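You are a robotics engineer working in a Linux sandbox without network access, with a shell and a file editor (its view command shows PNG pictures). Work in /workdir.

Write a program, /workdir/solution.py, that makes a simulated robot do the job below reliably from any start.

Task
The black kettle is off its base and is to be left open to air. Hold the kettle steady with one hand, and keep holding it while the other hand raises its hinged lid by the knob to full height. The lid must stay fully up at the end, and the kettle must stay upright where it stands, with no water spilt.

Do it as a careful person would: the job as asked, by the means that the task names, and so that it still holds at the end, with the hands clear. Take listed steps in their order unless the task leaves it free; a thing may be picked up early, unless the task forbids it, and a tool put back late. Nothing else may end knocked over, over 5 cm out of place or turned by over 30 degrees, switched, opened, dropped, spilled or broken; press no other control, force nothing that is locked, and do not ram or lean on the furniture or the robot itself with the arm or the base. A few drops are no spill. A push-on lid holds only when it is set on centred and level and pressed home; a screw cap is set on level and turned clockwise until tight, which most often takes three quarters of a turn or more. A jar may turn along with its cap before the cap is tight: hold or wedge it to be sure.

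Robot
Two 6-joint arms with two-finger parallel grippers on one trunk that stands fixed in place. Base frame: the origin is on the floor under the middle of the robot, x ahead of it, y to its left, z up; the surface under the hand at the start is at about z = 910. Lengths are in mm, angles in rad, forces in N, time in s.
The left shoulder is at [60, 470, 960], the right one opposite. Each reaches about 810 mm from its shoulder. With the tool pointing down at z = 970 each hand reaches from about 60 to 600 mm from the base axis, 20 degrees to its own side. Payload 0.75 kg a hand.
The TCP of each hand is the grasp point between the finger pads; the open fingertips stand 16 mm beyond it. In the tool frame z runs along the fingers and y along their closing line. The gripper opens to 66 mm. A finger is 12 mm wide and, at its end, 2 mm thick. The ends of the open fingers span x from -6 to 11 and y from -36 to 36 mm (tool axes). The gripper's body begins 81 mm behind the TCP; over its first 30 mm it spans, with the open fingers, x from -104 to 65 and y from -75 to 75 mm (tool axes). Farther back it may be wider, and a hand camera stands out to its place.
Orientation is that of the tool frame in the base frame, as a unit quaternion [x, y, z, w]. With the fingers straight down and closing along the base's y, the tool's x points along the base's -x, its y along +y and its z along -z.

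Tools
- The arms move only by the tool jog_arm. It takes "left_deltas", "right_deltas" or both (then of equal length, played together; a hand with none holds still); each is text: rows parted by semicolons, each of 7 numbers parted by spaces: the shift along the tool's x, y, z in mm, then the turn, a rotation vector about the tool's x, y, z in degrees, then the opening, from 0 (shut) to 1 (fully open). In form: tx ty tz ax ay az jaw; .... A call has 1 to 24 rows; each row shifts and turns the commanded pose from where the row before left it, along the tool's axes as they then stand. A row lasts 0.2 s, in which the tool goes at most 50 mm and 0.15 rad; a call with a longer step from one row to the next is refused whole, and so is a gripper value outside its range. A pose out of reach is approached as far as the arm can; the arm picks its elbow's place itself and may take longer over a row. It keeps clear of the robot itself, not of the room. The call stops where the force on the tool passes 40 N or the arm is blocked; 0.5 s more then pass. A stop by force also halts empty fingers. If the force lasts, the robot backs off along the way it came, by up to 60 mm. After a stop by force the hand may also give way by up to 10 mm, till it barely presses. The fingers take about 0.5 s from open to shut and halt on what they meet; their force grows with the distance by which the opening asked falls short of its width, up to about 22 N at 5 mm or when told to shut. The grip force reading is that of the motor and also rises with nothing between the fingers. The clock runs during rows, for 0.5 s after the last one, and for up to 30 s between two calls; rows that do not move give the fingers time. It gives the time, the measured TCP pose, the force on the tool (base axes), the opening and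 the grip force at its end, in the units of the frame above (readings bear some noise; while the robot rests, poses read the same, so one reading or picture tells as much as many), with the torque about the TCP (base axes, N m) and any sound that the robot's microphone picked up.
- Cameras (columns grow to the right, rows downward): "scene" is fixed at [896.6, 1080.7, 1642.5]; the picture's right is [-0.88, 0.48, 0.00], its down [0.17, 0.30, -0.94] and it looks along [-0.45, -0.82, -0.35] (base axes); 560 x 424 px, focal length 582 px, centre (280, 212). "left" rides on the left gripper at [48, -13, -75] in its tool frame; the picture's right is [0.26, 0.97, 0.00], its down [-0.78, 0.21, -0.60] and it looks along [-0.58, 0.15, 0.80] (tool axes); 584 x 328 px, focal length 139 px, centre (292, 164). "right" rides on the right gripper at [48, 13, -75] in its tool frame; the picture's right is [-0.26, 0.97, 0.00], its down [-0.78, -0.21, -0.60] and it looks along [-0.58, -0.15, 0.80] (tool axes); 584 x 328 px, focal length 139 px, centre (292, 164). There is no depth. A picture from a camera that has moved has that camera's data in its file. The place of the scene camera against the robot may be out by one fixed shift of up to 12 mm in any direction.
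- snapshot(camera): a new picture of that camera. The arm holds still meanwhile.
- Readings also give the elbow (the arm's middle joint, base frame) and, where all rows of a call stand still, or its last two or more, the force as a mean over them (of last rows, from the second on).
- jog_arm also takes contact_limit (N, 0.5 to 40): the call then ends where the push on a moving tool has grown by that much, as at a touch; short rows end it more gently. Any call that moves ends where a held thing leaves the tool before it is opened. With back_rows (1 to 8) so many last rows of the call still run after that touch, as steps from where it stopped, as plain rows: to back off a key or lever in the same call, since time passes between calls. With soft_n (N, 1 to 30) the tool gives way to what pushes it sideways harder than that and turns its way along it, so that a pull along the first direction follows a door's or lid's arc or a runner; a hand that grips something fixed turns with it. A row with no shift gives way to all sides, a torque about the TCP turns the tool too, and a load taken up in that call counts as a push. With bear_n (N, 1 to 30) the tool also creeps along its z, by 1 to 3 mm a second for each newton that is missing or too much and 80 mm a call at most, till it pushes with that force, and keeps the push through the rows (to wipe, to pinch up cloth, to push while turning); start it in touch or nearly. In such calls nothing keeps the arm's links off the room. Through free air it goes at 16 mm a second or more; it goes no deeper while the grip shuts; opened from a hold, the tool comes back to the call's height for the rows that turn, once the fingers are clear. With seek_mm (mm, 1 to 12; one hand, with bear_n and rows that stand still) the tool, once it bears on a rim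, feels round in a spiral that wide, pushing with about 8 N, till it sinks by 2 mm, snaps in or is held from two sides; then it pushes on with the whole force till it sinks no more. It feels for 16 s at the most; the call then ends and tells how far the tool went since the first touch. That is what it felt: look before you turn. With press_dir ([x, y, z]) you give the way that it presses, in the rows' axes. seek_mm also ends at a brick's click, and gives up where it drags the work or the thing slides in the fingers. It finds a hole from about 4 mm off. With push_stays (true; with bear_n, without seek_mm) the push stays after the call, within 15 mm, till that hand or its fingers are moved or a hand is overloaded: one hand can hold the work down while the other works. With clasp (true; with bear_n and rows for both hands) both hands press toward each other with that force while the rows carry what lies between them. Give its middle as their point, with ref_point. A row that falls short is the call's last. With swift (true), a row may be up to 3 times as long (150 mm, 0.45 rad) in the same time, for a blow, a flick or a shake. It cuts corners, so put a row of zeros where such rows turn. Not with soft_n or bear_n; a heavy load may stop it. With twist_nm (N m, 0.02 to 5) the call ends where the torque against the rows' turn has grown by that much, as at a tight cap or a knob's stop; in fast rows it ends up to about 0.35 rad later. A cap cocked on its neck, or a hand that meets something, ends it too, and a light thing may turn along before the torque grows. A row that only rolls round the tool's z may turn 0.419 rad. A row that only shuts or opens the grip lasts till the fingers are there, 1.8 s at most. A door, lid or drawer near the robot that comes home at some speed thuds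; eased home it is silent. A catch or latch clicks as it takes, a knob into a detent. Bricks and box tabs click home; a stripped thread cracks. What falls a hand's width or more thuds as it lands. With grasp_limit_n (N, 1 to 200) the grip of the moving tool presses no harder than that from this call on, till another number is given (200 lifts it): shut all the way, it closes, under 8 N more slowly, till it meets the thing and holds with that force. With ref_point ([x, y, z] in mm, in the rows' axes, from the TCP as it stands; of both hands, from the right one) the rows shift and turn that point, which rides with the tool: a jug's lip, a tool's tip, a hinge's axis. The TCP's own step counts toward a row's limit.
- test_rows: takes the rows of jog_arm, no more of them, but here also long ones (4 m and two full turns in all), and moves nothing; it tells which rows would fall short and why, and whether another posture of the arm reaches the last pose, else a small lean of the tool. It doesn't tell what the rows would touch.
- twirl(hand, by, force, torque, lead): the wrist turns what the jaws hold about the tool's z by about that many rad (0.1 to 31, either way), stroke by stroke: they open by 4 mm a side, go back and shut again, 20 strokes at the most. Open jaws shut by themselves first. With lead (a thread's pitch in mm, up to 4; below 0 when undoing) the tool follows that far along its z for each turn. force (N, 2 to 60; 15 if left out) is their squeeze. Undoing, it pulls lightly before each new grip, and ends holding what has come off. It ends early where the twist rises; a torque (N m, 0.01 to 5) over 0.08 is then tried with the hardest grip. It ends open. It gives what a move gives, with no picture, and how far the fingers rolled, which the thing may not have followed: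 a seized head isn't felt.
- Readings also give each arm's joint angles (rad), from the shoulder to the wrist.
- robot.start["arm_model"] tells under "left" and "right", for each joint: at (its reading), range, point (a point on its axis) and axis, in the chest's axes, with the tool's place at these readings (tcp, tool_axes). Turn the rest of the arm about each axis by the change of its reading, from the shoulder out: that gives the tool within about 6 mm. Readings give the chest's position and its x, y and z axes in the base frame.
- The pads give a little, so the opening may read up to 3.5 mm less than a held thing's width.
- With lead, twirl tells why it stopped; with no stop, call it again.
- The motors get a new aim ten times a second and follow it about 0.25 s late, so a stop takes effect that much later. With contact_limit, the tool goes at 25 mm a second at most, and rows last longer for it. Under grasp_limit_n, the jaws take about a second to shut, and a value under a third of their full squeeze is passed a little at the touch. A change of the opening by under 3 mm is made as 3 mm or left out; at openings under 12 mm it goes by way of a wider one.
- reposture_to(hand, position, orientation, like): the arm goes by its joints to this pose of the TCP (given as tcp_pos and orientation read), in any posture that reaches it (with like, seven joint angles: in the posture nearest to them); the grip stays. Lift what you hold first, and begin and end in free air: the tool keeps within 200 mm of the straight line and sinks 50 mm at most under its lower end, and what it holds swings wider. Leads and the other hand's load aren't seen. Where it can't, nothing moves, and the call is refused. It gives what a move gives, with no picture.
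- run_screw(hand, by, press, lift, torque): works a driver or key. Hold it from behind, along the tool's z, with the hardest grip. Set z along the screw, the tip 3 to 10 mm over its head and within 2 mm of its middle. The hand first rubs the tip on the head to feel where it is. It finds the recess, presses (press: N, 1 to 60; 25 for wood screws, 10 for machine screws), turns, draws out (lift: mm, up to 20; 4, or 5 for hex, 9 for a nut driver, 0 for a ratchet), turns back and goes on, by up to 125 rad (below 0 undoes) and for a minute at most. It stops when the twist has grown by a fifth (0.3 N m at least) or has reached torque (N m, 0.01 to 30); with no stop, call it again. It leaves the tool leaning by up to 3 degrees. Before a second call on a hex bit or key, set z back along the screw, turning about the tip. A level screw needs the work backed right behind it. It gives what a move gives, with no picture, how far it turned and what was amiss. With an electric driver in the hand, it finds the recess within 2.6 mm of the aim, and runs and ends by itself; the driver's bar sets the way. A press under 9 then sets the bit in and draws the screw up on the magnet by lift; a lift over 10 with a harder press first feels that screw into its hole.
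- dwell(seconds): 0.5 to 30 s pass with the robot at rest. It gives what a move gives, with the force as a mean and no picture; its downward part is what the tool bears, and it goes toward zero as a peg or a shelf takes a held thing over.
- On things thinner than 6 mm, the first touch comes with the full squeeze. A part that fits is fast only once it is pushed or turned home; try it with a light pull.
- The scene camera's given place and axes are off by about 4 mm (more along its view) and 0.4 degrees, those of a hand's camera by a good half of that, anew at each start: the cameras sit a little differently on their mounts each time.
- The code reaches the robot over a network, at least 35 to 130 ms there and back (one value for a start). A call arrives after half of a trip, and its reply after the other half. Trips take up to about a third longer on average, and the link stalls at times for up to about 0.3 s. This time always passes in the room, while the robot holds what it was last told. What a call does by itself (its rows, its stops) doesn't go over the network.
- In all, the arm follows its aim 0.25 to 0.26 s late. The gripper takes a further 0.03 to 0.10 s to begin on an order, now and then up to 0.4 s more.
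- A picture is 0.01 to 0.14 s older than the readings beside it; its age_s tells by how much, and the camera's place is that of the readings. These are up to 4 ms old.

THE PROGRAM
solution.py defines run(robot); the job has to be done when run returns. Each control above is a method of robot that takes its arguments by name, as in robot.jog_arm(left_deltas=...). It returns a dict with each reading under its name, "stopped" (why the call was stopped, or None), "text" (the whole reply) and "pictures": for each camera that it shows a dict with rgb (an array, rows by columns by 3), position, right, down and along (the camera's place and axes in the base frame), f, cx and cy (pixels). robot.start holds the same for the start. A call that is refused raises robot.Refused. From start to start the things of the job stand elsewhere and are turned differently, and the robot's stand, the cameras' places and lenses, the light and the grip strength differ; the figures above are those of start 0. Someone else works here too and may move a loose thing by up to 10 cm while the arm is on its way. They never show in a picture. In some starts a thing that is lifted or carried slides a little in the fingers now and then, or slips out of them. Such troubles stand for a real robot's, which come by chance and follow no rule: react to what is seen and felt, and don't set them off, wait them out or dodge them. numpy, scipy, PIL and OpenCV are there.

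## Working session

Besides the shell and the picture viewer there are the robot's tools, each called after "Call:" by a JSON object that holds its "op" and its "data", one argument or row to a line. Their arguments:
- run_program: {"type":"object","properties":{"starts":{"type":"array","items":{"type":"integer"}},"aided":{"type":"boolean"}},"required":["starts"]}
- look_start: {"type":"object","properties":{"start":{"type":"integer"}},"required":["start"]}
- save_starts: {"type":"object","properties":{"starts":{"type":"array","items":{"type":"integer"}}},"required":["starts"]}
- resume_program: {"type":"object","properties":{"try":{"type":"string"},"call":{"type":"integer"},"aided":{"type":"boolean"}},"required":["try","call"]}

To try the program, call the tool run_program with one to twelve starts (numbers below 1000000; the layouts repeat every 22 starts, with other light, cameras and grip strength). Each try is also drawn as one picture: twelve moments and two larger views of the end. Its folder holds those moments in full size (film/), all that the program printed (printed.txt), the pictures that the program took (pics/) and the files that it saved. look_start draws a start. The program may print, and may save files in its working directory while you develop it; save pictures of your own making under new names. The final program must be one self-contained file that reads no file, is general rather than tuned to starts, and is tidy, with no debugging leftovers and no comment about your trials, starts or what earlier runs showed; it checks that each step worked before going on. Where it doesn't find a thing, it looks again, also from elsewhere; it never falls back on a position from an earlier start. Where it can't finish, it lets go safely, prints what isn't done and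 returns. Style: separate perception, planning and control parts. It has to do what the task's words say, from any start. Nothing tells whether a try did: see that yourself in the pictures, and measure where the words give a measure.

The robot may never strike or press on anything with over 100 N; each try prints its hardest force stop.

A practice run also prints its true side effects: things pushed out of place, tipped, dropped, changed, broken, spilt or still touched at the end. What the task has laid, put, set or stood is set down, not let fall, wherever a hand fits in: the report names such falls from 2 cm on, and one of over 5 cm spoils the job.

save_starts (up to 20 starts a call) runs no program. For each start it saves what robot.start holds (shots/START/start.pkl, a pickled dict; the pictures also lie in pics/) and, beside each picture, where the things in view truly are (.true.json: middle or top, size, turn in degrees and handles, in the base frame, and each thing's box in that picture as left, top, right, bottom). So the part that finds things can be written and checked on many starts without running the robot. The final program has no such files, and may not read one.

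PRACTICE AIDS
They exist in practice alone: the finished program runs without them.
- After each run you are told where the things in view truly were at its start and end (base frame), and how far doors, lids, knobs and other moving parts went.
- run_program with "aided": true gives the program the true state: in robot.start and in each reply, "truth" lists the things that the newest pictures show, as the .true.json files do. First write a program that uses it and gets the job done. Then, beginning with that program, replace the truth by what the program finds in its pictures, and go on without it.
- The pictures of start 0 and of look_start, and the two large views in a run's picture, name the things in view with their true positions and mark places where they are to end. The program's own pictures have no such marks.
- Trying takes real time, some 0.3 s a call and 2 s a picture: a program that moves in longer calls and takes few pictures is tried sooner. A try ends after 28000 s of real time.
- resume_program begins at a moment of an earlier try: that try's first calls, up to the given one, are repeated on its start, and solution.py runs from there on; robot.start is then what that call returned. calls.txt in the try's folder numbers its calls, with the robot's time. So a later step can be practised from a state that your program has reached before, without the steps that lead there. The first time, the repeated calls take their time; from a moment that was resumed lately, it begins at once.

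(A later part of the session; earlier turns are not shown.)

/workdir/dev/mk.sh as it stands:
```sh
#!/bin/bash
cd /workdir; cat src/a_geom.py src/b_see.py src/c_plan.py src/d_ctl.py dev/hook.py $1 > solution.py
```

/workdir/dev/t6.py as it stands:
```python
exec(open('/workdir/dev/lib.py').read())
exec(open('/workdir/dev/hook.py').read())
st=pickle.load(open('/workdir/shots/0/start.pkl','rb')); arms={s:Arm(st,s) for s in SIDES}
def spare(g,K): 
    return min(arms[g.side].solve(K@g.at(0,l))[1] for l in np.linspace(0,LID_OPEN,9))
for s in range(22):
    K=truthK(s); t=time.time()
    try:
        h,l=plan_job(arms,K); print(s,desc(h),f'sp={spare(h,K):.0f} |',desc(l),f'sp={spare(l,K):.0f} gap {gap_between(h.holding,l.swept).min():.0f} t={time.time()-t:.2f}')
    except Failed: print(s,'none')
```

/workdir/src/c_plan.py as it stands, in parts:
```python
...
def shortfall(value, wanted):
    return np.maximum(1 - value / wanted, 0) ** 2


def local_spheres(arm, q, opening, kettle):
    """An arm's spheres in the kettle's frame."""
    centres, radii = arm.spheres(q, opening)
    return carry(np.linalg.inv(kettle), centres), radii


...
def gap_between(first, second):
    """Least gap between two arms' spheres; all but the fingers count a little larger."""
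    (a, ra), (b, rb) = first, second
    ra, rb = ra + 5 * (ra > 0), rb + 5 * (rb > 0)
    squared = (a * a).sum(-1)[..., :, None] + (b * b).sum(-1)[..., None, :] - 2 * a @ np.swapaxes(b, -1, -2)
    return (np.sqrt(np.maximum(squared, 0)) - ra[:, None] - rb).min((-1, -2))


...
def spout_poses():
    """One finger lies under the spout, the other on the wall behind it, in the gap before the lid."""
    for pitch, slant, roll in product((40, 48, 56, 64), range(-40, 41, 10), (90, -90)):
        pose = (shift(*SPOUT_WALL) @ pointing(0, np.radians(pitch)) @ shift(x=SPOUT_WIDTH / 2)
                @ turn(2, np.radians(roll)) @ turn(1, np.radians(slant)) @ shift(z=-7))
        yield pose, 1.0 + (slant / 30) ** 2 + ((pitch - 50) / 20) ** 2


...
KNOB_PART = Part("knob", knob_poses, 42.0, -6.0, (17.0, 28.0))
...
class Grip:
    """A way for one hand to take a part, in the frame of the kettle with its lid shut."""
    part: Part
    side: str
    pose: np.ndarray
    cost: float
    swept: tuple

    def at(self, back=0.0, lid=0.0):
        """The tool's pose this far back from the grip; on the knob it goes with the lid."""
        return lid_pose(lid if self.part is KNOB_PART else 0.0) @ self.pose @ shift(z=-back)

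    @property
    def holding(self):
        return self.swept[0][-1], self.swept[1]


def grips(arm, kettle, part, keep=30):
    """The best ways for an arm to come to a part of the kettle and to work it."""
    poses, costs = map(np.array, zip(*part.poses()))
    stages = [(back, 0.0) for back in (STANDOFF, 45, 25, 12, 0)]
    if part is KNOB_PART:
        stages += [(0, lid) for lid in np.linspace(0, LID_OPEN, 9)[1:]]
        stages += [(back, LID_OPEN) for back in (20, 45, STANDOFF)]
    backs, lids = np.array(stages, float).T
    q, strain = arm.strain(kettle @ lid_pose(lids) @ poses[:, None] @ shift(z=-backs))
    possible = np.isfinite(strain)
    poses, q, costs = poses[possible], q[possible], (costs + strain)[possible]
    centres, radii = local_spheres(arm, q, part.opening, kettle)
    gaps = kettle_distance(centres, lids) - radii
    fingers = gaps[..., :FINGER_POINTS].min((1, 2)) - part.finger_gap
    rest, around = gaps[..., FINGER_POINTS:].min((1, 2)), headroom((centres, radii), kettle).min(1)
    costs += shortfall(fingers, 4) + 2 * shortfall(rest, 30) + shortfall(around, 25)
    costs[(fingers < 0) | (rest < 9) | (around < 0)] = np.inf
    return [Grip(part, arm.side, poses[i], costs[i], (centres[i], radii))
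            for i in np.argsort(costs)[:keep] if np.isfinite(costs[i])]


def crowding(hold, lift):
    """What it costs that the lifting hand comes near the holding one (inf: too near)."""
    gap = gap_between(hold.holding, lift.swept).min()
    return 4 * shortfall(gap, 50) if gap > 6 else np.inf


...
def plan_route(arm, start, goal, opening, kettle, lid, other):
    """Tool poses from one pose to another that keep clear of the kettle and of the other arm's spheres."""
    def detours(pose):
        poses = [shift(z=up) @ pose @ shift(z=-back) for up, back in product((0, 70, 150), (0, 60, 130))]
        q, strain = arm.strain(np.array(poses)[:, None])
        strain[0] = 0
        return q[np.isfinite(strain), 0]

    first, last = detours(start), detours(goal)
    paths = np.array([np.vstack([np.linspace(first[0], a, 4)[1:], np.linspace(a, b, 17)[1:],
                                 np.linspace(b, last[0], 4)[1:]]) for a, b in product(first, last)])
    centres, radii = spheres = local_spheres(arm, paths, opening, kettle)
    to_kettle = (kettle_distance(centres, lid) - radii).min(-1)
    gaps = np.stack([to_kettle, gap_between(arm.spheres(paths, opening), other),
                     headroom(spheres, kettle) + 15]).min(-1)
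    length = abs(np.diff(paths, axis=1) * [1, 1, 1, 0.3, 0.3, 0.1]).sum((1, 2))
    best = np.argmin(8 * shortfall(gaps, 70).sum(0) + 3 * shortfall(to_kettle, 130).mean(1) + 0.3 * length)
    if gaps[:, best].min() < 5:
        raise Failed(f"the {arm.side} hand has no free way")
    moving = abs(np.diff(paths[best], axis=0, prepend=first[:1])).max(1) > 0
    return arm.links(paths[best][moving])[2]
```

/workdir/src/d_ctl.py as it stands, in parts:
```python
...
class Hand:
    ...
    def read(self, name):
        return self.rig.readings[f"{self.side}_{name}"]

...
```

```bash
cd /workdir; python - <<'EOF'
p='/workdir/src/c_plan.py'; s=open(p).read()
old=s[s.index("    first, last = detours(start)"):s.index("    centres, radii = spheres =")]
new='''    first, last = detours(start), detours(goal)
    even = np.linspace(0, 1, 17)[1:, None]
    blends = [even ** np.repeat(powers, 3) for powers in ((1, 1), (1, 3), (3, 1))]
    paths = np.array([np.vstack([np.linspace(first[0], a, 4)[1:], a + blend * (b - a),
                                 np.linspace(b, last[0], 4)[1:]]) for a, b, blend in product(first, last, blends)])
'''
s=s.replace(old,new)
s=s.replace('''    costs[(fingers < 0) | (rest < 9) | (around < 0)] = np.inf
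''','''    costs[(fingers < 0) | (rest < 9) | (around < 0)] = np.inf
    if part is not KNOB_PART:
        centres, radii = local_spheres(arm, q[:, -1:], np.mean(part.widths), kettle)
''')
s=s.replace('''
    @property
    def holding(self):
        return self.swept[0][-1], self.swept[1]
''','')
s=s.replace("gap_between(hold.holding, lift.swept).min()","gap_between(hold.swept, lift.swept).min()")
s=s.replace("return 4 * shortfall(gap, 50) if gap > 6 else np.inf","return shortfall(gap, 50) + 4 * shortfall(gap, 16) if gap > 8 else np.inf")
s=s.replace("yield pose, 1.0 + (slant / 30) ** 2","yield pose, 2.2 + (slant / 25) ** 2")
open(p,'w').write(s)
EOF
sed -i 's/h.holding/h.swept/' dev/t6.py; python dev/t6.py; python dev/t7.py | cut -c1-140; bash dev/mk.sh dev/exp6.py
```

```text
0 left spout b=-180 p=48 cam=dn c=2.2 sp=110 | right knob b=-60 p=26 cam=up c=0.6 sp=86 gap 13 t=0.44
1 right spout b=-180 p=48 cam=dn c=2.2 sp=59 | left knob b=65 p=14 cam=up c=0.9 sp=42 gap 13 t=0.19
2 left spout b=-167 p=39 cam=dn c=2.9 sp=41 | right knob b=-85 p=14 cam=up c=0.2 sp=78 gap 12 t=0.24
3 right handle b=-0 p=10 cam=dn c=0.0 sp=291 | left knob b=-115 p=20 cam=up c=0.0 sp=62 gap 73 t=0.28
4 left handle b=-30 p=10 cam=dn c=0.1 sp=310 | right knob b=65 p=20 cam=up c=0.1 sp=55 gap 52 t=0.25
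5 right handle b=-100 p=10 cam=dn c=1.1 sp=53 | left knob b=65 p=14 cam=up c=0.2 sp=58 gap 40 t=0.19
6 right handle b=10 p=10 cam=dn c=0.0 sp=362 | left knob b=-65 p=26 cam=up c=0.1 sp=49 gap 40 t=0.26
7 right spout b=-180 p=48 cam=dn c=2.2 sp=181 | left knob b=75 p=9 cam=up c=4.3 sp=17 gap 10 t=0.18
8 right handle b=40 p=10 cam=dn c=0.1 sp=71 | left knob b=-60 p=20 cam=up c=0.1 sp=55 gap 46 t=0.27
9 right spout b=-167 p=39 cam=dn c=3.0 sp=38 | left knob b=65 p=20 cam=up c=0.0 sp=59 gap 15 t=0.20
10 right spout b=-180 p=48 cam=dn c=2.2 sp=93 | left knob b=65 p=20 cam=up c=0.0 sp=49 gap 14 t=0.23
11 right spout b=-180 p=48 cam=dn c=2.2 sp=110 | left knob b=65 p=26 cam=up c=0.0 sp=51 gap 14 t=0.30
12 left handle b=-10 p=10 cam=dn c=0.0 sp=215 | right knob b=75 p=14 cam=up c=0.2 sp=54 gap 52 t=0.19
13 left handle b=-10 p=10 cam=dn c=0.0 sp=232 | right knob b=70 p=20 cam=up c=0.0 sp=110 gap 50 t=0.22
14 right handle b=20 p=10 cam=dn c=0.0 sp=60 | left knob b=-60 p=14 cam=up c=0.7 sp=39 gap 44 t=0.22
15 right spout b=-180 p=48 cam=dn c=2.2 sp=79 | left knob b=65 p=26 cam=up c=0.0 sp=59 gap 14 t=0.28
16 right spout b=-180 p=48 cam=dn c=2.2 sp=102 | left knob b=65 p=26 cam=up c=0.2 sp=126 gap 14 t=0.47
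17 right handle b=-0 p=10 cam=dn c=0.0 sp=271 | left knob b=-70 p=14 cam=up c=0.3 sp=44 gap 49 t=0.34
18 left handle b=-10 p=10 cam=dn c=0.0 sp=213 | right knob b=70 p=20 cam=up c=0.0 sp=112 gap 50 t=0.23
19 right spout b=-180 p=48 cam=dn c=2.2 sp=114 | left knob b=65 p=26 cam=up c=0.0 sp=58 gap 14 t=0.28
20 left spout b=-180 p=40 cam=dn c=2.5 sp=53 | right knob b=-65 p=26 cam=up c=0.2 sp=109 gap 15 t=0.29
21 right spout b=-180 p=48 cam=dn c=2.2 sp=64 | left knob b=65 p=33 cam=up c=0.3 sp=110 gap 14 t=0.43
0 spout back150 n16 k132 o301 h170 | back150 n16 k95 o119 h170 | n20 k67 o166 h99 | n20 k74 o258 h168 t=1.0
1 spout back150 n19 k134 o273 h150 | back150 n19 k83 o117 h161 | n20 k48 o137 h87 | n20 k74 o242 h151 t=0.4
2 spout back150 n16 k133 o291 h157 | back150 n17 k88 o80 h160 | n20 k55 o157 h168 | n20 k96 o277 h152 t=0.5
3 handle back150 n16 k115 o265 h67 | back150 n16 k100 o196 h144 | n20 k69 o125 h168 | n20 k72 o273 h134 t=0.8
4 handle back150 n16 k115 o312 h77 | back150 n17 k89 o162 h165 | n20 k61 o110 h152 | n20 k70 o287 h105 t=0.7
5 handle back150 n19 k78 o193 h25 | back150 n17 k73 o135 h115 | n22 k33 o90 h68 | n20 k58 o317 h57 t=0.5
6 handle back150 n16 k120 o281 h68 | back150 n16 k96 o159 h166 | n20 k71 o76 h153 | n20 k71 o285 h137 t=0.6
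7 spout back150 n16 k133 o306 h166 | back150 n19 k81 o108 h113 | n20 k47 o150 h111 | n20 k95 o227 h164 t=0.6
8 handle back150 n16 k114 o134 h76 | back150 n19 k88 o97 h123 | n20 k51 o86 h31 | n20 k71 o127 h97 t=0.7
9 spout back150 n17 k133 o127 h162 | back150 n19 k89 o106 h121 | n20 k62 o84 h38 | n20 k104 o170 h153 t=0.5
10 spout back150 n16 k135 o207 h169 | back150 n16 k89 o72 h144 | n20 k62 o107 h38 | n20 k74 o177 h166 t=0.6
11 spout back150 n16 k134 o199 h168 | back150 n16 k96 o85 h162 | n20 k71 o126 h49 | n20 k74 o180 h166 t=0.7
12 handle back110 n19 k90 o232 h29 | back150 n19 k86 o145 h165 | n20 k57 o111 h146 | n20 k80 o270 h80 t=0.6
13 handle back150 n16 k118 o304 h19 | back150 n19 k90 o163 h167 | n20 k61 o72 h61 | n20 k71 o310 h115 t=0.6
14 handle back150 n16 k114 o113 h77 | back150 n19 k83 o101 h83 | n20 k42 o74 h26 | n20 k72 o103 h96 t=0.7
15 spout back150 n17 k135 o167 h164 | back150 n17 k96 o72 h163 | n20 k71 o123 h49 | n20 k74 o178 h161 t=0.6
16 spout back150 n16 k135 o206 h169 | back150 n19 k96 o115 h170 | n20 k72 o172 h67 | n20 k74 o231 h167 t=0.8
17 handle back150 n17 k117 o307 h37 | back150 n16 k84 o149 h157 | n20 k55 o97 h133 | n20 k69 o288 h109 t=0.8
18 handle back110 n19 k90 o272 h29 | back150 n19 k90 o163 h166 | n20 k60 o72 h63 | n20 k73 o288 h109 t=0.6
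19 spout back150 n16 k134 o214 h169 | back150 n16 k96 o95 h164 | n20 k71 o145 h47 | n20 k74 o195 h168 t=0.6
20 spout back150 n16 k132 o248 h165 | back150 n16 k96 o116 h170 | n20 k72 o172 h52 | n20 k80 o242 h156 t=0.8
21 spout back150 n17 k135 o194 h165 | back150 n16 k106 o97 h170 | n20 k77 o179 h58 | n20 k96 o244 h162 t=0.7
(array([-0.9, -0.1,  1.3,  0. ,  1.8, -0. ]), np.float64(85.64977345862269))
```

Call:
{"op": "run_program", "data": {
  "starts": [7,22,23,24,25,26,27,28],
  "aided": true
}}

```text
start 7: the program ran to its end; ended at 95 s after 72 calls; force stops 0; side effects: none; picture: runs/014_start7/film.png
truly, at the start (base frame, mm): kettle middle [483.0, -140.0, 1008.0], turned 34.0 degrees; kettle lid middle [460.0, -155.0, 1109.0], turned to -0.0 degrees (shut 0.0, open 82.0); sugar canister lid middle [600.0, -510.0, 1065.0], turned -90.0 degrees; green dish middle [500.0, -363.0, 933.0], turned -90.0 degrees; sugar canister middle [600.0, -510.0, 990.0], turned -90.0 degrees; kettle switch middle [557.0, -207.0, 932.0], turned to -0.0 degrees (shut 0.0, open 14.0)
truly, at the end (base frame, mm): kettle middle [484.0, -139.0, 1008.0], turned 34.0 degrees; kettle lid middle [502.0, -126.0, 1166.0], turned to 81.9 degrees (shut 0.0, open 82.0); green dish middle [500.0, -363.0, 933.0], turned -90.0 degrees; sugar canister lid middle [600.0, -510.0, 1065.0], turned -90.0 degrees; kettle switch middle [558.0, -206.0, 932.0], turned to 0.0 degrees (shut 0.0, open 14.0)
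truly, parts that move: kettle lid turns from 0 (shut) to 82 (open) degrees: -0 at the start, -0 to 82 on the way, 81.9 at the end; kettle switch turns from 0 (shut) to 14 (open) degrees: -0 at the start, -0 to -0 on the way, 0 at the end
right spout b=-180 p=48 cam=dn c=2.2 | left knob b=75 p=9 cam=up c=4.3
hover update [ 0.7 -2.2  0.8] [1.3 3.  8.3]
right spout b=-180 p=48 cam=dn c=2.2
70.0 left 1.6 update [-0.4  0.3  0.3] [-3.2  0.3 -0.9] sag [-10.   -3.7  -5.8  13.7  -5.2 -10.6] [-0.4, 1.5, 8.3]
25 left 2.5 update [-0.9 -0.1  0.7] [-1.3  0.1  0.1] sag [ -5.3 -10.2  -0.5  11.6  -4.7  -9.6] [0.3, 3.0, 8.2]
0 left 1.6 update [ 0.5 -0.2  0.3] [-0.5 -0.4 -1.1] sag [ -4.6  -9.   -3.8  17.   -5.5 -15.1] [0.3, -0.9, 5.6]
err [-1.1  0.  -0.2]
closed 16.9 24.2 [-0.8  0.4  1.1] (-0.0, ([483.0, -140.0, 1008.0], 33.0, 0))
hover update [-0.3  3.  -1.3] [-6.4 -0.7 -0.4]
left knob b=75 p=9 cam=up c=4.1
70.0 left 4.0 update [0.1 0.  0.1] [-0.4  0.7  1. ] sag [  2.1 -28.2  13.9 -25.   -5.7  19.1] [14.5, -17.1, -1.1]
25 left 5.8 update [ 0.2 -0.9  0.1] [ 0.2 -0.4  1.2] sag [  0.5 -22.9  -5.1 -25.   -3.5  15.3] [-15.7, 17.1, -2.1]
0 left 1.8 update [-0.5 -0.4  0.1] [ 0.9 -0.2  0.9] sag [  0.4 -26.5  -3.9 -12.8  -6.1   6.2] [-18.7, 19.9, -2.7]
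err [-0.4  0.4  1.2]
closed 22.6 24.3 [ 0.1 -0.4 -0.1] (-0.0, ([483.0, -140.0, 1008.0], 33.0, 0))
6 ang 0.8 r 76.8 v -1.0 w 22.2 F [-5.7 31.1 -1. ] 16.9 (0.0, ([483.0, -140.0, 1008.0], 34.0, 0))
15 ang 13.7 r 76.9 v -0.9 w 21.9 F [-4.3  9.8 -5.8] 16.9 
25 ang 30.2 r 77.3 v 0.3 w 21.7 F [  3.4 -10.3  -0.1] 16.9 
35 ang 41.0 r 77.3 v -0.2 w 21.4 F [ 1.7 -2.3  4.5] 16.9 
45 ang 50.4 r 76.8 v -0.6 w 21.3 F [1.8 2.8 3.6] 16.9 (46.8, ([484.0, -139.0, 1008.0], 34.0, 0))
55 ang 60.3 r 76.4 v -0.6 w 21.2 F [-0.4  6.3  4.7] 16.9 
65 ang 70.4 r 76.1 v -0.8 w 21.1 F [ 2.2 -4.5  2.3] 16.9 
74 ang 80.0 r 76.4 v -0.7 w 21.0 F [  2.9 -17.7  -4.1] 16.9 
80 ang 85.2 r 76.4 v -0.7 w 20.9 F [  0.4 -13.7  -6.3] 16.9 (79.9, ([484.0, -140.0, 1008.0], 34.0, 0))
84 ang 86.2 r 76.1 v -0.8 w 20.0 F [  0.4 -13.6  -2.8] 16.9 
88 ang 89.1 r 75.7 v -0.9 w 19.6 F [-1.  -4.4  2.4] 16.9 (82.0, ([484.0, -139.0, 1008.0], 34.0, 0))
back (82.0, ([484.0, -139.0, 1008.0], 34.0, 0))

start 22: the program ran to its end; ended at 95 s after 74 calls; force stops 0; side effects: none; picture: runs/014_start22/film.png
truly, at the start (base frame, mm): kettle middle [466.0, -6.0, 1008.0], turned -58.0 degrees; kettle lid middle [452.0, 18.0, 1109.0], turned to -0.0 degrees (shut 0.0, open 82.0); sugar canister lid middle [550.0, -510.0, 1065.0], turned -90.0 degrees; sugar canister middle [550.0, -510.0, 990.0], turned -90.0 degrees; green dish middle [374.0, -250.0, 933.0], turned -90.0 degrees; plastic packer middle [610.0, -650.0, 912.0], turned -80.0 degrees
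truly, at the end (base frame, mm): kettle middle [457.0, 6.0, 1008.0], turned -55.0 degrees; kettle lid middle [469.0, -11.0, 1166.0], turned to 81.8 degrees (shut 0.0, open 82.0); green dish middle [374.0, -250.0, 933.0], turned -90.0 degrees; kettle switch middle [391.0, -69.0, 932.0], turned to 0.0 degrees (shut 0.0, open 14.0); sugar canister lid middle [550.0, -510.0, 1065.0], turned -90.0 degrees
truly, parts that move: kettle lid turns from 0 (shut) to 82 (open) degrees: -0 at the start, -0 to 82 on the way, 81.8 at the end; kettle switch turns from 0 (shut) to 14 (open) degrees: -0 at the start, -0 to -0 on the way, 0 at the end
left spout b=-180 p=48 cam=dn c=2.2 | right knob b=-60 p=26 cam=up c=0.6
hover update [-1.9 -3.4 -1. ] [ 4.7 -6.2 11. ]
left spout b=-180 p=48 cam=dn c=2.2
70.0 left 2.3 update [ 1.4 -0.6 -0.6] [-3.5  0.7 -0.8] sag [  0.5 -13.6  -1.8  -6.9  -4.1   4.1] [1.8, 0.2, 7.2]
25 left 0.8 update [ 0.4  0.2 -0.9] [-1.7 -0.3  0. ] sag [  2.7 -11.3  -5.5 -12.1  -2.4   8.5] [-10.0, 12.2, -7.0]
0 left 5.1 update [-0.5 -0.1  0.2] [ 0.8 -1.4  0.4] sag [ -3.9   4.    8.2 -13.4   9.1   8.7] [-5.7, 9.7, 5.3]
err [-1.5 -2.4 -4.2]
closed 18.1 22.1 [2.3 2.8 3.8] (-0.0, ([469.0, -10.0, 1008.0], -59.0, 0))
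hover update [ 0.3 -1.2  0.3] [1.4 2.9 0.4]
right knob b=-60 p=26 cam=up c=0.6
70.0 left 1.0 update [-0.5 -0.5 -0.2] [-0.4 -1.3 -0.4] sag [ -1.2 -26.6  11.5  22.2  -9.7 -12.5] [13.7, 13.0, 4.0]
25 left 3.2 update [ 0.2 -0.7  0.2] [-0.7  0.4 -1. ] sag [ -2.2 -19.3  -5.6  21.1  -1.   -9. ] [-11.7, -13.8, -5.2]
0 left 0.3 update [-0.1  0.3 -0.3] [ 0.  -0.5  0.4] sag [ -4.1 -17.9  -8.   25.    3.1 -22.6] [-13.5, -13.6, -6.2]
err [-0.2 -0.5  0.5]
closed 19.3 21.9 [0.4 5.6 0.6] (0.0, ([469.0, -10.0, 1008.0], -59.0, 0))
6 ang 1.1 r 77.7 v 0.4 w 19.2 F [-6.8 21.7  2. ] 18.1 (0.1, ([469.0, -10.0, 1008.0], -59.0, 0))
15 ang 11.3 r 77.4 v 1.1 w 19.1 F [-5.2 22.6  1.6] 18.1 
25 ang 23.6 r 78.2 v 1.6 w 19.1 F [-5.9 20.9  0.4] 18.1 
35 ang 34.7 r 78.6 v 2.0 w 18.9 F [-6.2 25.3  1.2] 18.1 
45 ang 46.8 r 79.8 v 2.3 w 18.9 F [-4.9 22.4  1.1] 18.1 (42.9, ([469.0, -10.0, 1008.0], -59.0, 0))
55 ang 57.9 r 81.2 v 3.2 w 18.8 F [-2.7  6.6  8. ] 18.1 
65 ang 69.0 r 82.8 v 3.4 w 18.8 F [-1.9  7.3  9.6] 18.1 
74 ang 78.1 r 84.0 v 3.3 w 18.4 F [-3.   6.8  9.8] 18.1 
80 ang 84.5 r 85.0 v 2.5 w 18.4 F [-1.4  7.9  9.1] 18.1 (79.4, ([469.0, -11.0, 1008.0], -59.0, 0))
84 ang 87.3 r 85.4 v 2.1 w 18.3 F [-1.8 11.1 10.6] 18.0 
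88 ang 87.7 r 86.2 v -0.4 w 18.3 F [-4.2 10.1 10.4] 17.8 (82.0, ([469.0, -12.0, 1009.0], -59.0, 1))
back (81.8, ([469.0, -11.0, 1008.0], -59.0, 0))

start 23: the program ran to its end; ended at 104 s after 76 calls; force stops 0; side effects: none; picture: runs/014_start23/film.png
truly, at the start (base frame, mm): kettle middle [497.0, -35.0, 1008.0], turned 84.0 degrees; kettle lid middle [494.0, -63.0, 1109.0], turned to -0.0 degrees (shut 0.0, open 82.0); sugar canister lid middle [550.0, -510.0, 1065.0], turned -90.0 degrees; sugar canister middle [550.0, -510.0, 990.0], turned -90.0 degrees; green dish middle [366.0, -250.0, 933.0], turned -90.0 degrees; plastic packer middle [610.0, -650.0, 912.0], turned -80.0 degrees
truly, at the end (base frame, mm): kettle middle [487.0, -32.0, 1008.0], turned 91.0 degrees; kettle lid middle [487.0, -60.0, 1112.0], turned to 2.9 degrees (shut 0.0, open 82.0); green dish middle [366.0, -250.0, 933.0], turned -90.0 degrees; sugar canister lid middle [550.0, -510.0, 1065.0], turned -90.0 degrees; kettle switch middle [583.0, -6.0, 932.0], turned to 0.0 degrees (shut 0.0, open 14.0); sugar canister middle [550.0, -510.0, 990.0], turned -90.0 degrees
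truly, parts that move: kettle lid turns from 0 (shut) to 82 (open) degrees: -0 at the start, -0 to 80.1 on the way, 2.9 at the end; kettle switch turns from 0 (shut) to 14 (open) degrees: -0 at the start, -0 to -0 on the way, 0 at the end
right spout b=-180 p=48 cam=dn c=2.2 | left knob b=65 p=14 cam=up c=0.9
hover update [-1.5 -0.8  6.1] [-10.3  -4.3  -5.3]
right spout b=-180 p=48 cam=dn c=2.5
70.0 left 0.7 update [ 0.3 -0.2 -0.6] [1.1 0.9 1.6] sag [ -4.  -17.5   3.3  12.7  -0.5  -0.9] [-2.5, -1.9, -9.9]
25 left 1.7 update [ 0.1 -0.7 -0.3] [0.7 0.4 0.2] sag [ -2.7 -17.7   8.7  14.6 -10.5  -3.2] [4.1, 0.7, 7.5]
0 left 2.8 update [-0.4 -0.6 -0.1] [0.7 0.7 1.1] sag [  7.2 -25.5  12.8  12.2 -11.2  -1.3] [1.7, -2.1, -6.4]
err [-0.9  0.3  0.5]
closed 18.9 21.3 [ 0.7 -2.1  0. ] (-0.0, ([495.0, -33.0, 1008.0], 86.0, 0))
hover update [ 2.5 -0.7 -1.7] [-5.9 -1.6 -6.8]
left knob b=65 p=14 cam=up c=0.9
70.0 left 1.1 update [ 0.5 -0.7  0.3] [0.5 1.4 2.8] sag [  3.2 -21.1  -5.2  -6.8  -6.1   0.8] [-1.2, -0.2, 4.1]
25 left 4.3 update [ 0.1 -0.9 -0. ] [0.2 0.1 1.4] sag [  4.5 -21.6 -14.  -15.1 -10.1  10.8] [-10.3, 18.9, -4.7]
0 left 1.0 update [-0.6 -0.9  0.1] [ 0.8  0.1 -0.3] sag [  0.3 -20.7 -14.   -9.    3.5   5.8] [-12.0, 19.7, -4.8]
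err [0.7 0.4 0.1]
closed 20.1 22.0 [ 0.6 -0.8  0.8] (0.0, ([494.0, -33.0, 1008.0], 87.0, 0))
6 ang 2.3 r 77.8 v 1.3 w 20.4 F [-23.3 -14.3   1.6] 18.3 (0.7, ([494.0, -33.0, 1008.0], 87.0, 0))
15 ang 14.2 r 78.5 v 0.5 w 20.1 F [-17.7 -11.1  -0.9] 17.1 
25 ang 23.3 r 77.5 v 0.5 w 20.1 F [-17.  -11.   -2.3] 16.8 
35 ang 31.0 r 76.1 v 0.0 w 19.8 F [-14.7 -13.2  -4. ] 16.8 
45 ang 39.6 r 74.4 v -0.2 w 19.8 F [-18.3 -13.2  -3.6] 16.8 (39.6, ([491.0, -34.0, 1008.0], 90.0, 0))
55 ang 50.0 r 73.2 v 0.5 w 19.5 F [-14.2  -9.9  -4.2] 16.5 
65 ang 60.3 r 72.9 v 1.1 w 19.5 F [-12.7  -8.5  -4.9] 16.5 
74 ang 70.4 r 73.1 v 1.9 w 19.5 F [-11.1  -7.2  -4.9] 16.5 
80 ang 76.0 r 74.6 v 2.4 w 19.2 F [-2.4  2.3 -3.2] 16.2 (73.0, ([490.0, -33.0, 1009.0], 90.0, 1))
84 ang 80.0 r 74.6 v 2.7 w 19.2 F [-3.   2.4  3.2] 16.2 
88 ang 83.7 r 74.9 v 2.3 w 19.2 F [0.7 3.7 4. ] 16.2 (80.1, ([490.0, -33.0, 1009.0], 90.0, 1))
back (2.9, ([487.0, -32.0, 1008.0], 91.0, 0))

start 24: the program ran to its end; ended at 89 s after 70 calls; force stops 0; side effects: none; picture: runs/014_start24/film.png
truly, at the start (base frame, mm): kettle middle [504.0, -75.0, 1008.0], turned -87.0 degrees; kettle lid middle [504.0, -47.0, 1109.0], turned to -0.0 degrees (shut 0.0, open 82.0); sugar canister lid middle [550.0, -510.0, 1065.0], turned -90.0 degrees; green dish middle [450.0, -332.0, 933.0], turned -90.0 degrees; sugar canister middle [550.0, -510.0, 990.0], turned -90.0 degrees; plastic packer middle [610.0, -650.0, 912.0], turned -80.0 degrees; kettle switch middle [409.0, -104.0, 932.0], turned to -0.0 degrees (shut 0.0, open 14.0)
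truly, at the end (base frame, mm): kettle middle [506.0, -75.0, 1008.0], turned -88.0 degrees; kettle lid middle [507.0, -96.0, 1166.0], turned to 81.8 degrees (shut 0.0, open 82.0); green dish middle [450.0, -332.0, 933.0], turned -90.0 degrees; kettle switch middle [410.0, -102.0, 932.0], turned to 0.0 degrees (shut 0.0, open 14.0); sugar canister lid middle [550.0, -510.0, 1065.0], turned -90.0 degrees; sugar canister middle [550.0, -510.0, 990.0], turned -90.0 degrees
truly, parts that move: kettle lid turns from 0 (shut) to 82 (open) degrees: -0 at the start, -0 to 81.8 on the way, 81.8 at the end; kettle switch turns from 0 (shut) to 14 (open) degrees: -0 at the start, -0 to -0 on the way, 0 at the end
left spout b=-167 p=39 cam=dn c=2.9 | right knob b=-85 p=14 cam=up c=0.2
hover update [ 3.6 -0.7  0.3] [  1.4   6.1 -14. ]
left spout b=-167 p=39 cam=dn c=2.8
70.0 left 2.4 update [-0.5 -0.1 -0.5] [-1.8 -3.3  4. ] sag [  0.6 -16.4  -2.8  -7.4  -0.6   1. ] [-16.0, 12.1, -9.2]
25 left 1.9 update [-0.6 -0.2 -0.9] [-0.5 -0.4  0.7] sag [  3.6 -21.1   2.3 -14.6  -2.7   8.8] [-18.5, 15.6, -8.4]
0 left 0.3 update [-0.4  0.5 -0.3] [0.5 0.3 0.2] sag [  3.7 -25.1  11.3 -17.2 -10.9  14.3] [-19.6, 14.8, -6.9]
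err [ 0.5 -0.3  0.3]
closed 14.3 33.5 [-0.4 -5.8 -1.8] (-0.0, ([504.0, -75.0, 1008.0], -88.0, 0))
hover update [-1.6 -0.7 -0.3] [ 3.7 -0.8  4.6]
right knob b=-85 p=14 cam=up c=0.2
70.0 left 0.3 update [-0.1  0.   0.4] [-1.1  1.4  0.2] sag [ -4.1 -18.9  -1.7   5.9 -10.2  -0.7] [-0.2, 4.4, 6.3]
25 left 3.0 update [ 0.5 -0.4  0.4] [ 0.3  0.4 -0.8] sag [ -3.7 -22.4  -6.7  14.   -6.1  -8.9] [-10.1, -18.1, -5.4]
0 left 1.0 update [ 0.2 -0.8  0.1] [ 0.4  0.1 -1. ] sag [ -2.3 -23.3  -3.1   1.2  -6.4   3.2] [-12.6, -17.7, -5.3]
err [ 0.   0.3 -0.1]
closed 20.5 33.6 [0.4 2.4 2.8] (-0.0, ([506.0, -74.0, 1008.0], -87.0, 0))
6 ang -0.1 r 77.4 v 0.3 w 20.1 F [-20.5  11.8   0.8] 14.3 (0.1, ([506.0, -74.0, 1008.0], -87.0, 0))
15 ang 7.6 r 76.7 v 0.8 w 19.8 F [-23.8  16.8  -0.5] 14.3 
25 ang 19.0 r 76.0 v 1.1 w 19.8 F [-23.8  17.1   0.4] 14.3 
35 ang 30.1 r 76.0 v 0.6 w 19.8 F [-23.8  18.4  -1.4] 14.3 
45 ang 41.7 r 76.1 v 0.0 w 19.8 F [-22.4  18.3   1.8] 14.3 (38.1, ([505.0, -75.0, 1008.0], -88.0, 0))
55 ang 52.7 r 77.0 v -0.7 w 19.8 F [-21.4  17.3   2. ] 14.3 
65 ang 62.9 r 78.0 v -0.7 w 19.8 F [-16.4  16.6   2. ] 14.3 
74 ang 72.5 r 79.2 v -1.4 w 19.8 F [-17.5  18.1   1.9] 14.3 
80 ang 78.5 r 80.1 v -1.6 w 19.8 F [-17.   18.5   2.3] 14.3 (73.3, ([505.0, -75.0, 1008.0], -88.0, 1))
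84 ang 82.4 r 80.3 v -1.6 w 19.8 F [-16.5  16.7   2. ] 14.3 
88 ang 86.4 r 80.6 v -1.3 w 19.8 F [-15.8  15.9   2.7] 14.3 (81.6, ([505.0, -75.0, 1008.0], -88.0, 0))
back (81.8, ([506.0, -75.0, 1008.0], -88.0, 0))

start 25: the program ran to its end; ended at 98 s after 72 calls; force stops 0; side effects: none; picture: runs/014_start25/film.png
truly, at the start (base frame, mm): kettle middle [375.0, -49.0, 1008.0], turned -155.0 degrees; kettle lid middle [400.0, -38.0, 1109.0], turned to -0.0 degrees (shut 0.0, open 82.0); sugar canister lid middle [550.0, -510.0, 1065.0], turned -90.0 degrees; sugar canister middle [550.0, -510.0, 990.0], turned -90.0 degrees; green dish middle [413.0, -250.0, 933.0], turned -90.0 degrees; plastic packer middle [610.0, -650.0, 912.0], turned -80.0 degrees
truly, at the end (base frame, mm): kettle middle [375.0, -48.0, 1008.0], turned -155.0 degrees; kettle lid middle [356.0, -57.0, 1166.0], turned to 81.8 degrees (shut 0.0, open 82.0); kettle switch middle [312.0, 29.0, 932.0], turned to 0.0 degrees (shut 0.0, open 14.0); green dish middle [413.0, -250.0, 933.0], turned -90.0 degrees; sugar canister lid middle [550.0, -510.0, 1065.0], turned -90.0 degrees
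truly, parts that move: kettle lid turns from 0 (shut) to 82 (open) degrees: -0 at the start, -0 to 82 on the way, 81.8 at the end; kettle switch turns from 0 (shut) to 14 (open) degrees: -0 at the start, -0 to -0 on the way, 0 at the end
right handle b=-0 p=10 cam=dn c=0.0 | left knob b=-115 p=20 cam=up c=0.0
hover update [-0.3 -0.7 -0.4] [2.3 0.1 0.8]
right handle b=-0 p=10 cam=dn c=0.0
70.0 left 1.2 update [ 1.5  0.  -1.2] [ 3.7 -0.5 -0.4] sag [ 2.7 -6.9 -9.4  6.6  0.5  1.6] [-0.4, -12.4, 0.0]
25 left 0.9 update [-0.9  0.2  0. ] [-0.1  1.9 -0.2] sag [ -2.3 -11.2  -4.6  -4.1  -7.3   9.8] [-2.7, -12.8, 0.2]
0 left 1.3 update [-0.3  0.4 -0. ] [-0.3  0.6  0.5] sag [ -1.8  -5.8 -13.3   3.8  -4.   -1. ] [-4.7, -12.6, 0.4]
err [ 0.9 -1.5 -1. ]
closed 20.7 32.8 [0.9 0.6 1.2] (-0.0, ([375.0, -49.0, 1008.0], -155.0, 0))
hover update [-0.1 -0.4  0.7] [ 4.7  2.2 -0.8]
left knob b=-115 p=20 cam=up c=0.0
70.0 left 2.6 update [-0.1 -0.4 -0.2] [0.  2.3 1. ] sag [  0.7 -23.4   7.9 -12.5  -4.7   8.7] [1.9, -0.3, 6.4]
25 left 1.3 update [ 0.1 -0.7 -0.2] [-0.4  0.6  0.8] sag [  0.9 -24.6   7.6 -14.8  -7.3  12.3] [-13.0, 10.8, -4.6]
0 left 1.1 update [-0.4 -1.   0.1] [-1.2 -1.1 -0.8] sag [  2.  -23.1   4.2 -19.8  -0.1  12.7] [-12.2, 11.5, -5.2]
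err [-0.6 -0.7  0.2]
closed 21.9 32.9 [0.4 2.  0.2] (0.0, ([375.0, -48.0, 1008.0], -155.0, 0))
6 ang 0.6 r 77.1 v 0.3 w 21.6 F [-4.   1.1 -9.9] 20.4 (0.2, ([375.0, -48.0, 1008.0], -155.0, 0))
15 ang 11.8 r 78.0 v 0.6 w 21.3 F [-4.5  5.2 -8.1] 20.4 
25 ang 22.4 r 78.9 v 0.3 w 21.3 F [-3.6  4.5 -9.3] 20.4 
35 ang 32.4 r 79.8 v -0.3 w 21.3 F [-2.8  4.9 -6.7] 20.4 
45 ang 43.1 r 80.3 v -0.1 w 21.3 F [-6.1 10.6 -3.3] 20.4 (42.0, ([375.0, -47.0, 1008.0], -154.0, 0))
55 ang 52.9 r 81.0 v -2.0 w 21.3 F [-6.3 22.4  9.1] 20.4 
65 ang 62.4 r 81.6 v -2.2 w 21.3 F [-2.6 19.5 10.7] 20.4 
74 ang 71.4 r 82.2 v -1.6 w 21.3 F [-2.9  6.7 10.7] 20.4 
80 ang 77.2 r 82.4 v -1.3 w 21.3 F [-4.8  1.8  7.1] 20.4 (77.0, ([375.0, -47.0, 1008.0], -154.0, 0))
84 ang 81.1 r 82.3 v -1.2 w 21.3 F [-4.4  1.4  6.5] 20.4 
88 ang 83.3 r 82.8 v -2.0 w 21.3 F [-3.7  4.8 10.1] 20.4 (82.0, ([374.0, -47.0, 1009.0], -154.0, 1))
back (81.7, ([375.0, -48.0, 1008.0], -155.0, 0))

start 26: the program ran to its end; ended at 100 s after 73 calls; force stops 0; side effects: none; picture: runs/014_start26/film.png
truly, at the start (base frame, mm): kettle middle [452.0, 74.0, 1008.0], turned 147.0 degrees; kettle lid middle [475.0, 58.0, 1109.0], turned to -0.0 degrees (shut 0.0, open 82.0); sugar canister lid middle [600.0, -460.0, 1065.0], turned -90.0 degrees; sugar canister middle [600.0, -460.0, 990.0], turned -90.0 degrees; green dish middle [500.0, -154.0, 933.0], turned -90.0 degrees
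truly, at the end (base frame, mm): kettle middle [452.0, 72.0, 1008.0], turned 146.0 degrees; kettle lid middle [434.0, 84.0, 1166.0], turned to 81.9 degrees (shut 0.0, open 82.0); green dish middle [500.0, -154.0, 933.0], turned -90.0 degrees; kettle switch middle [486.0, 166.0, 932.0], turned to 0.0 degrees (shut 0.0, open 14.0); sugar canister lid middle [600.0, -460.0, 1065.0], turned -90.0 degrees
truly, parts that move: kettle lid turns from 0 (shut) to 82 (open) degrees: -0 at the start, -0 to 82 on the way, 81.9 at the end; kettle switch turns from 0 (shut) to 14 (open) degrees: -0 at the start, -0 to -0 on the way, 0 at the end
left handle b=-30 p=10 cam=dn c=0.1 | right knob b=65 p=20 cam=up c=0.1
hover update [ 1.5 -2.1 -2.3] [-0.4 -4.3 -2.2]
left handle b=-30 p=10 cam=dn c=0.1
70.0 left 2.2 update [-0.7 -0.3  0.3] [0.8 0.9 0.8] sag [-2.6 -4.9 -3.  -8.1  1.5 -0.2] [-9.6, 7.0, -1.6]
25 left 1.5 update [ 0.1 -0.   0.1] [0.4 0.5 0.2] sag [ -1.4  -4.5   0.1 -16.6  15.1  10.3] [-9.1, 8.6, 0.0]
0 left 1.6 update [ 0.3 -0.1  0. ] [0.4 0.3 0.2] sag [ 1.2 -9.4  0.8 -6.7 15.8 -1.3] [-9.4, 10.3, 0.5]
err [ 1.4 -0.3  1.2]
closed 22.4 32.9 [0.2 0.1 0.5] (-0.0, ([452.0, 74.0, 1008.0], 147.0, 0))
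hover update [-0.2  0.3 -0.6] [ 2.6 -0.3 -1.1]
right knob b=65 p=20 cam=up c=0.1
70.0 left 2.6 update [ 1.3 -0.6  1.2] [ 0.2 -1.   1.6] sag [ -7.9 -21.1  -7.5  24.3 -11.  -16.5] [-0.6, 3.0, 5.8]
25 left 1.8 update [ 0.4 -0.6  0. ] [-0.3  0.9  0.7] sag [ -5.  -26.1   0.4  13.2 -11.9  -5.7] [-10.9, -15.2, -3.9]
0 left 1.2 update [ 0.4 -1.4  0.4] [-2.2 -0.4  0.7] sag [ -2.4 -25.   -3.9   9.8  -6.1  -3.8] [-11.5, -16.4, -4.7]
err [ 1.6  0.6 -0.4]
closed 21.3 32.6 [ 0.7  0.6 -1.6] (0.1, ([452.0, 73.0, 1008.0], 147.0, 0))
6 ang 5.5 r 77.6 v 0.6 w 21.2 F [ -1.6 -20.8   0.1] 22.4 (5.7, ([452.0, 73.0, 1008.0], 147.0, 0))
15 ang 14.3 r 77.7 v 0.5 w 21.1 F [-1.5  2.3  2.2] 22.4 
25 ang 23.5 r 77.4 v -0.1 w 21.1 F [-1.8 -4.4  6.4] 22.4 
35 ang 32.9 r 77.2 v -0.3 w 21.1 F [-3.3 -2.5  6.5] 22.2 
45 ang 42.2 r 77.0 v -0.9 w 21.1 F [-3.3 -4.3  5.7] 22.2 (43.7, ([452.0, 72.0, 1008.0], 146.0, 1))
55 ang 51.9 r 76.8 v -0.3 w 21.1 F [-2.3 -2.8  6.5] 22.2 
65 ang 61.7 r 76.9 v -0.7 w 21.1 F [-2.3 -7.5  7.9] 22.2 
74 ang 71.0 r 76.9 v 0.1 w 20.9 F [-1.8 -6.6  8.5] 22.2 
80 ang 77.2 r 76.7 v -0.3 w 20.9 F [-1.1 -7.1  7.7] 22.2 (78.6, ([451.0, 71.0, 1009.0], 146.0, 1))
84 ang 80.7 r 76.8 v -0.2 w 20.9 F [-2.  -7.2  9.6] 22.2 
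88 ang 81.7 r 76.9 v 0.9 w 20.8 F [-2.3 -7.2  9. ] 22.1 (82.0, ([450.0, 70.0, 1010.0], 145.0, 2))
back (82.0, ([452.0, 72.0, 1008.0], 146.0, 0))

start 27: the program ran to its end; ended at 104 s after 78 calls; force stops 0; side effects: none; picture: runs/014_start27/film.png
truly, at the start (base frame, mm): kettle middle [428.0, 48.0, 1008.0], turned 1.0 degrees; kettle lid middle [400.0, 48.0, 1109.0], turned to -0.0 degrees (shut 0.0, open 82.0); sugar canister lid middle [600.0, -510.0, 1065.0], turned -90.0 degrees; sugar canister middle [600.0, -510.0, 990.0], turned -90.0 degrees; green dish middle [500.0, -213.0, 933.0], turned -90.0 degrees
truly, at the end (base frame, mm): kettle middle [429.0, 43.0, 1008.0], turned 2.0 degrees; kettle lid middle [450.0, 44.0, 1166.0], turned to 81.8 degrees (shut 0.0, open 82.0); green dish middle [500.0, -213.0, 933.0], turned -90.0 degrees; kettle switch middle [456.0, -53.0, 932.0], turned to 0.0 degrees (shut 0.0, open 14.0)
truly, parts that move: kettle lid turns from 0 (shut) to 82 (open) degrees: -0 at the start, -0 to 81.9 on the way, 81.8 at the end; kettle switch turns from 0 (shut) to 14 (open) degrees: -0 at the start, -0 to -0 on the way, 0 at the end
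right handle b=-100 p=10 cam=dn c=1.1 | left knob b=65 p=14 cam=up c=0.2
hover update [-0.2 -1.8  0.3] [ 0.1 -2.9  1.7]
right handle b=-100 p=10 cam=dn c=1.1
70.0 left 1.6 update [-0.1  0.2  0.3] [-1.3 -2.4  0.2] sag [ -1.8 -25.2  -5.9   7.1   3.5  10.4] [-12.9, -9.2, -1.8]
25 left 4.0 update [-0.4  0.1  0.4] [-0.9 -1.9 -0.2] sag [  1.  -20.1  -6.1   4.5  -0.5   9.8] [-16.8, -12.4, -0.7]
0 left 1.6 update [-0.1  0.4 -0.3] [-0.3 -0.9 -0.4] sag [ -2.  -32.   14.1  16.6   7.6 -10.8] [21.3, 14.8, -3.1]
err [ 0.3 -0.2 -0.4]
closed 23.4 25.0 [-0.5 -0.4 -0.7] (-0.0, ([428.0, 48.0, 1008.0], 1.0, 0))
hover update [-2.3 -0.8  1.2] [ 3.  -5.4  9.6]
left knob b=65 p=14 cam=up c=0.2
70.0 left 1.8 update [ 0.1 -1.2 -0.3] [-1.5  1.  -2.7] sag [  2.5 -25.9   9.9 -12.6   2.1   9.1] [19.2, -7.8, 1.8]
25 left 2.9 update [ 0.2 -0.5 -0. ] [-0.3  0.3 -1.6] sag [ -2.  -16.9   0.2 -11.2   2.6   3.6] [0.4, 1.7, 4.3]
0 left 1.6 update [-1.2  0.6  0.2] [-0.3  0.2 -0.4] sag [  1.3 -15.   -1.4 -16.8   5.3  -0.5] [-15.2, 10.8, -3.4]
err [-0.1  0.5  1.3]
closed 19.3 24.6 [ 0.7 -0.5  0.2] (-0.0, ([428.0, 47.0, 1008.0], 1.0, 0))
6 ang 1.5 r 75.8 v -1.3 w 19.3 F [-16.9   7.5  -6.9] 23.1 (0.1, ([429.0, 46.0, 1008.0], 1.0, 1))
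15 ang 12.3 r 76.3 v -1.4 w 19.2 F [-21.3  10.   -7.2] 22.9 
25 ang 23.1 r 76.7 v -1.9 w 19.2 F [-22.1   9.   -7.2] 22.9 
35 ang 32.8 r 77.1 v -3.1 w 19.2 F [-20.2   8.7  -6.4] 22.9 
45 ang 42.6 r 77.3 v -3.3 w 19.2 F [-12.8   4.   -3. ] 22.9 (39.4, ([428.0, 43.0, 1009.0], 2.0, 1))
55 ang 52.7 r 77.7 v -3.5 w 19.2 F [-5.  -0.6  0.6] 22.9 
65 ang 63.4 r 77.4 v -4.0 w 19.2 F [-4.3 -0.4  3.2] 22.9 
74 ang 71.9 r 77.6 v -4.2 w 19.2 F [ 1.4 -5.1  5. ] 23.1 
80 ang 78.8 r 77.8 v -4.0 w 19.2 F [ 5.1 -7.4  6.9] 23.1 (74.9, ([429.0, 43.0, 1008.0], 2.0, 0))
84 ang 82.2 r 78.0 v -3.7 w 19.1 F [ 17.7 -13.5   0. ] 23.1 
88 ang 86.0 r 78.4 v -3.0 w 19.1 F [ 18.7 -13.6   0. ] 23.1 (81.9, ([428.0, 43.0, 1008.0], 2.0, 0))
back (81.8, ([429.0, 43.0, 1008.0], 2.0, 0))

start 28: the program ran to its end; ended at 98 s after 71 calls; force stops 0; side effects: none; picture: runs/014_start28/film.png
truly, at the start (base frame, mm): kettle middle [374.0, -111.0, 1008.0], turned -157.0 degrees; kettle lid middle [400.0, -101.0, 1109.0], turned to -0.0 degrees (shut 0.0, open 82.0); sugar canister lid middle [550.0, -510.0, 1065.0], turned -90.0 degrees; green dish middle [450.0, -393.0, 933.0], turned -90.0 degrees; sugar canister middle [550.0, -510.0, 990.0], turned -90.0 degrees; plastic packer middle [610.0, -650.0, 912.0], turned -80.0 degrees
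truly, at the end (base frame, mm): kettle middle [375.0, -110.0, 1008.0], turned -156.0 degrees; kettle lid middle [355.0, -119.0, 1166.0], turned to 81.8 degrees (shut 0.0, open 82.0); kettle switch middle [314.0, -31.0, 932.0], turned to 0.0 degrees (shut 0.0, open 14.0); green dish middle [450.0, -393.0, 933.0], turned -90.0 degrees; sugar canister lid middle [550.0, -510.0, 1065.0], turned -90.0 degrees
truly, parts that move: kettle lid turns from 0 (shut) to 82 (open) degrees: -0 at the start, -0 to 82 on the way, 81.8 at the end; kettle switch turns from 0 (shut) to 14 (open) degrees: -0 at the start, -0 to -0 on the way, 0 at the end
right handle b=10 p=10 cam=dn c=0.0 | left knob b=-65 p=26 cam=up c=0.1
hover update [-0.1 -2.5 -0.4] [9.4 3.4 6.4]
right handle b=10 p=10 cam=dn c=0.0
70.0 left 2.2 update [ 0.5  0.4 -1.3] [ 5.5 -0.3 -1.5] sag [ -5.8  -4.9  -4.7  -7.4 -10.1   8.6] [-3.1, -10.7, -0.7]
25 left 1.9 update [-0.2  0.7  0. ] [-0.6  1.7 -0.2] sag [ 3.7 -8.6 -6.2 10.8 -2.2 -4. ] [-4.8, -9.8, 0.8]
0 left 0.9 update [-0.1  0.3  0.5] [ 0.2 -0.8 -0.2] sag [  2.8 -10.5  -6.8  14.3  -2.6  -7.7] [-4.9, -9.7, 0.3]
err [0.3 1.5 0.2]
closed 18.9 25.2 [-0.6  0.7  1.1] (-0.0, ([374.0, -112.0, 1008.0], -156.0, 0))
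hover update [-1.9  1.6  1.9] [ 5.6 -2.  -4.5]
left knob b=-65 p=26 cam=up c=0.1
70.0 left 2.1 update [-0.7 -0.  -0.9] [-0.3 -0.6 -0.9] sag [  6.9 -24.5   1.6 -14.7 -13.1   8.1] [2.2, -4.2, 7.7]
25 left 2.0 update [ 0.3  0.  -0.4] [-0.7 -0.9  0.1] sag [  3.4 -27.6   3.8  -0.2 -11.4  -3. ] [-10.2, 20.8, -7.0]
0 left 0.7 update [-0.5 -0.8  0.1] [-0.7  0.2 -0.1] sag [  3.6 -27.1   1.8  -9.8 -10.    5.7] [-11.6, 21.0, -6.1]
err [ 0.7 -0.9  0.6]
closed 19.2 26.7 [0.4 0.3 0.7] (0.0, ([375.0, -111.0, 1008.0], -157.0, 0))
6 ang 1.2 r 78.4 v -1.3 w 19.2 F [-2.8 -5.5  0.1] 18.9 (0.1, ([374.0, -111.0, 1008.0], -156.0, 0))
15 ang 11.3 r 79.3 v -0.4 w 19.2 F [-3.1 19.7  1.5] 18.9 
25 ang 22.7 r 79.9 v -1.0 w 19.2 F [-1.4 24.   4.2] 18.9 
35 ang 31.7 r 80.8 v 0.1 w 19.2 F [-3.3  5.4  7.2] 18.9 
45 ang 41.2 r 81.4 v 0.7 w 19.2 F [-4.5  5.4  8.1] 18.9 (40.2, ([375.0, -110.0, 1008.0], -156.0, 0))
55 ang 51.3 r 82.2 v -0.0 w 19.2 F [-3.4 13.2  9.7] 18.9 
65 ang 61.3 r 82.8 v 0.1 w 19.2 F [-2.4  7.7 10. ] 18.9 
74 ang 70.0 r 83.4 v -0.0 w 19.2 F [-2.2 12.9 11. ] 18.9 
80 ang 76.2 r 83.6 v 0.3 w 19.2 F [-3.1 11.2 11.1] 18.9 (75.4, ([374.0, -110.0, 1008.0], -156.0, 0))
84 ang 80.1 r 83.8 v 0.3 w 19.2 F [-2.1 12.9 11.8] 18.9 
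88 ang 82.9 r 83.8 v -0.4 w 19.2 F [-1.2  9.2 12.4] 18.9 (82.0, ([374.0, -110.0, 1008.0], -156.0, 0))
back (81.8, ([375.0, -110.0, 1008.0], -156.0, 0))
```

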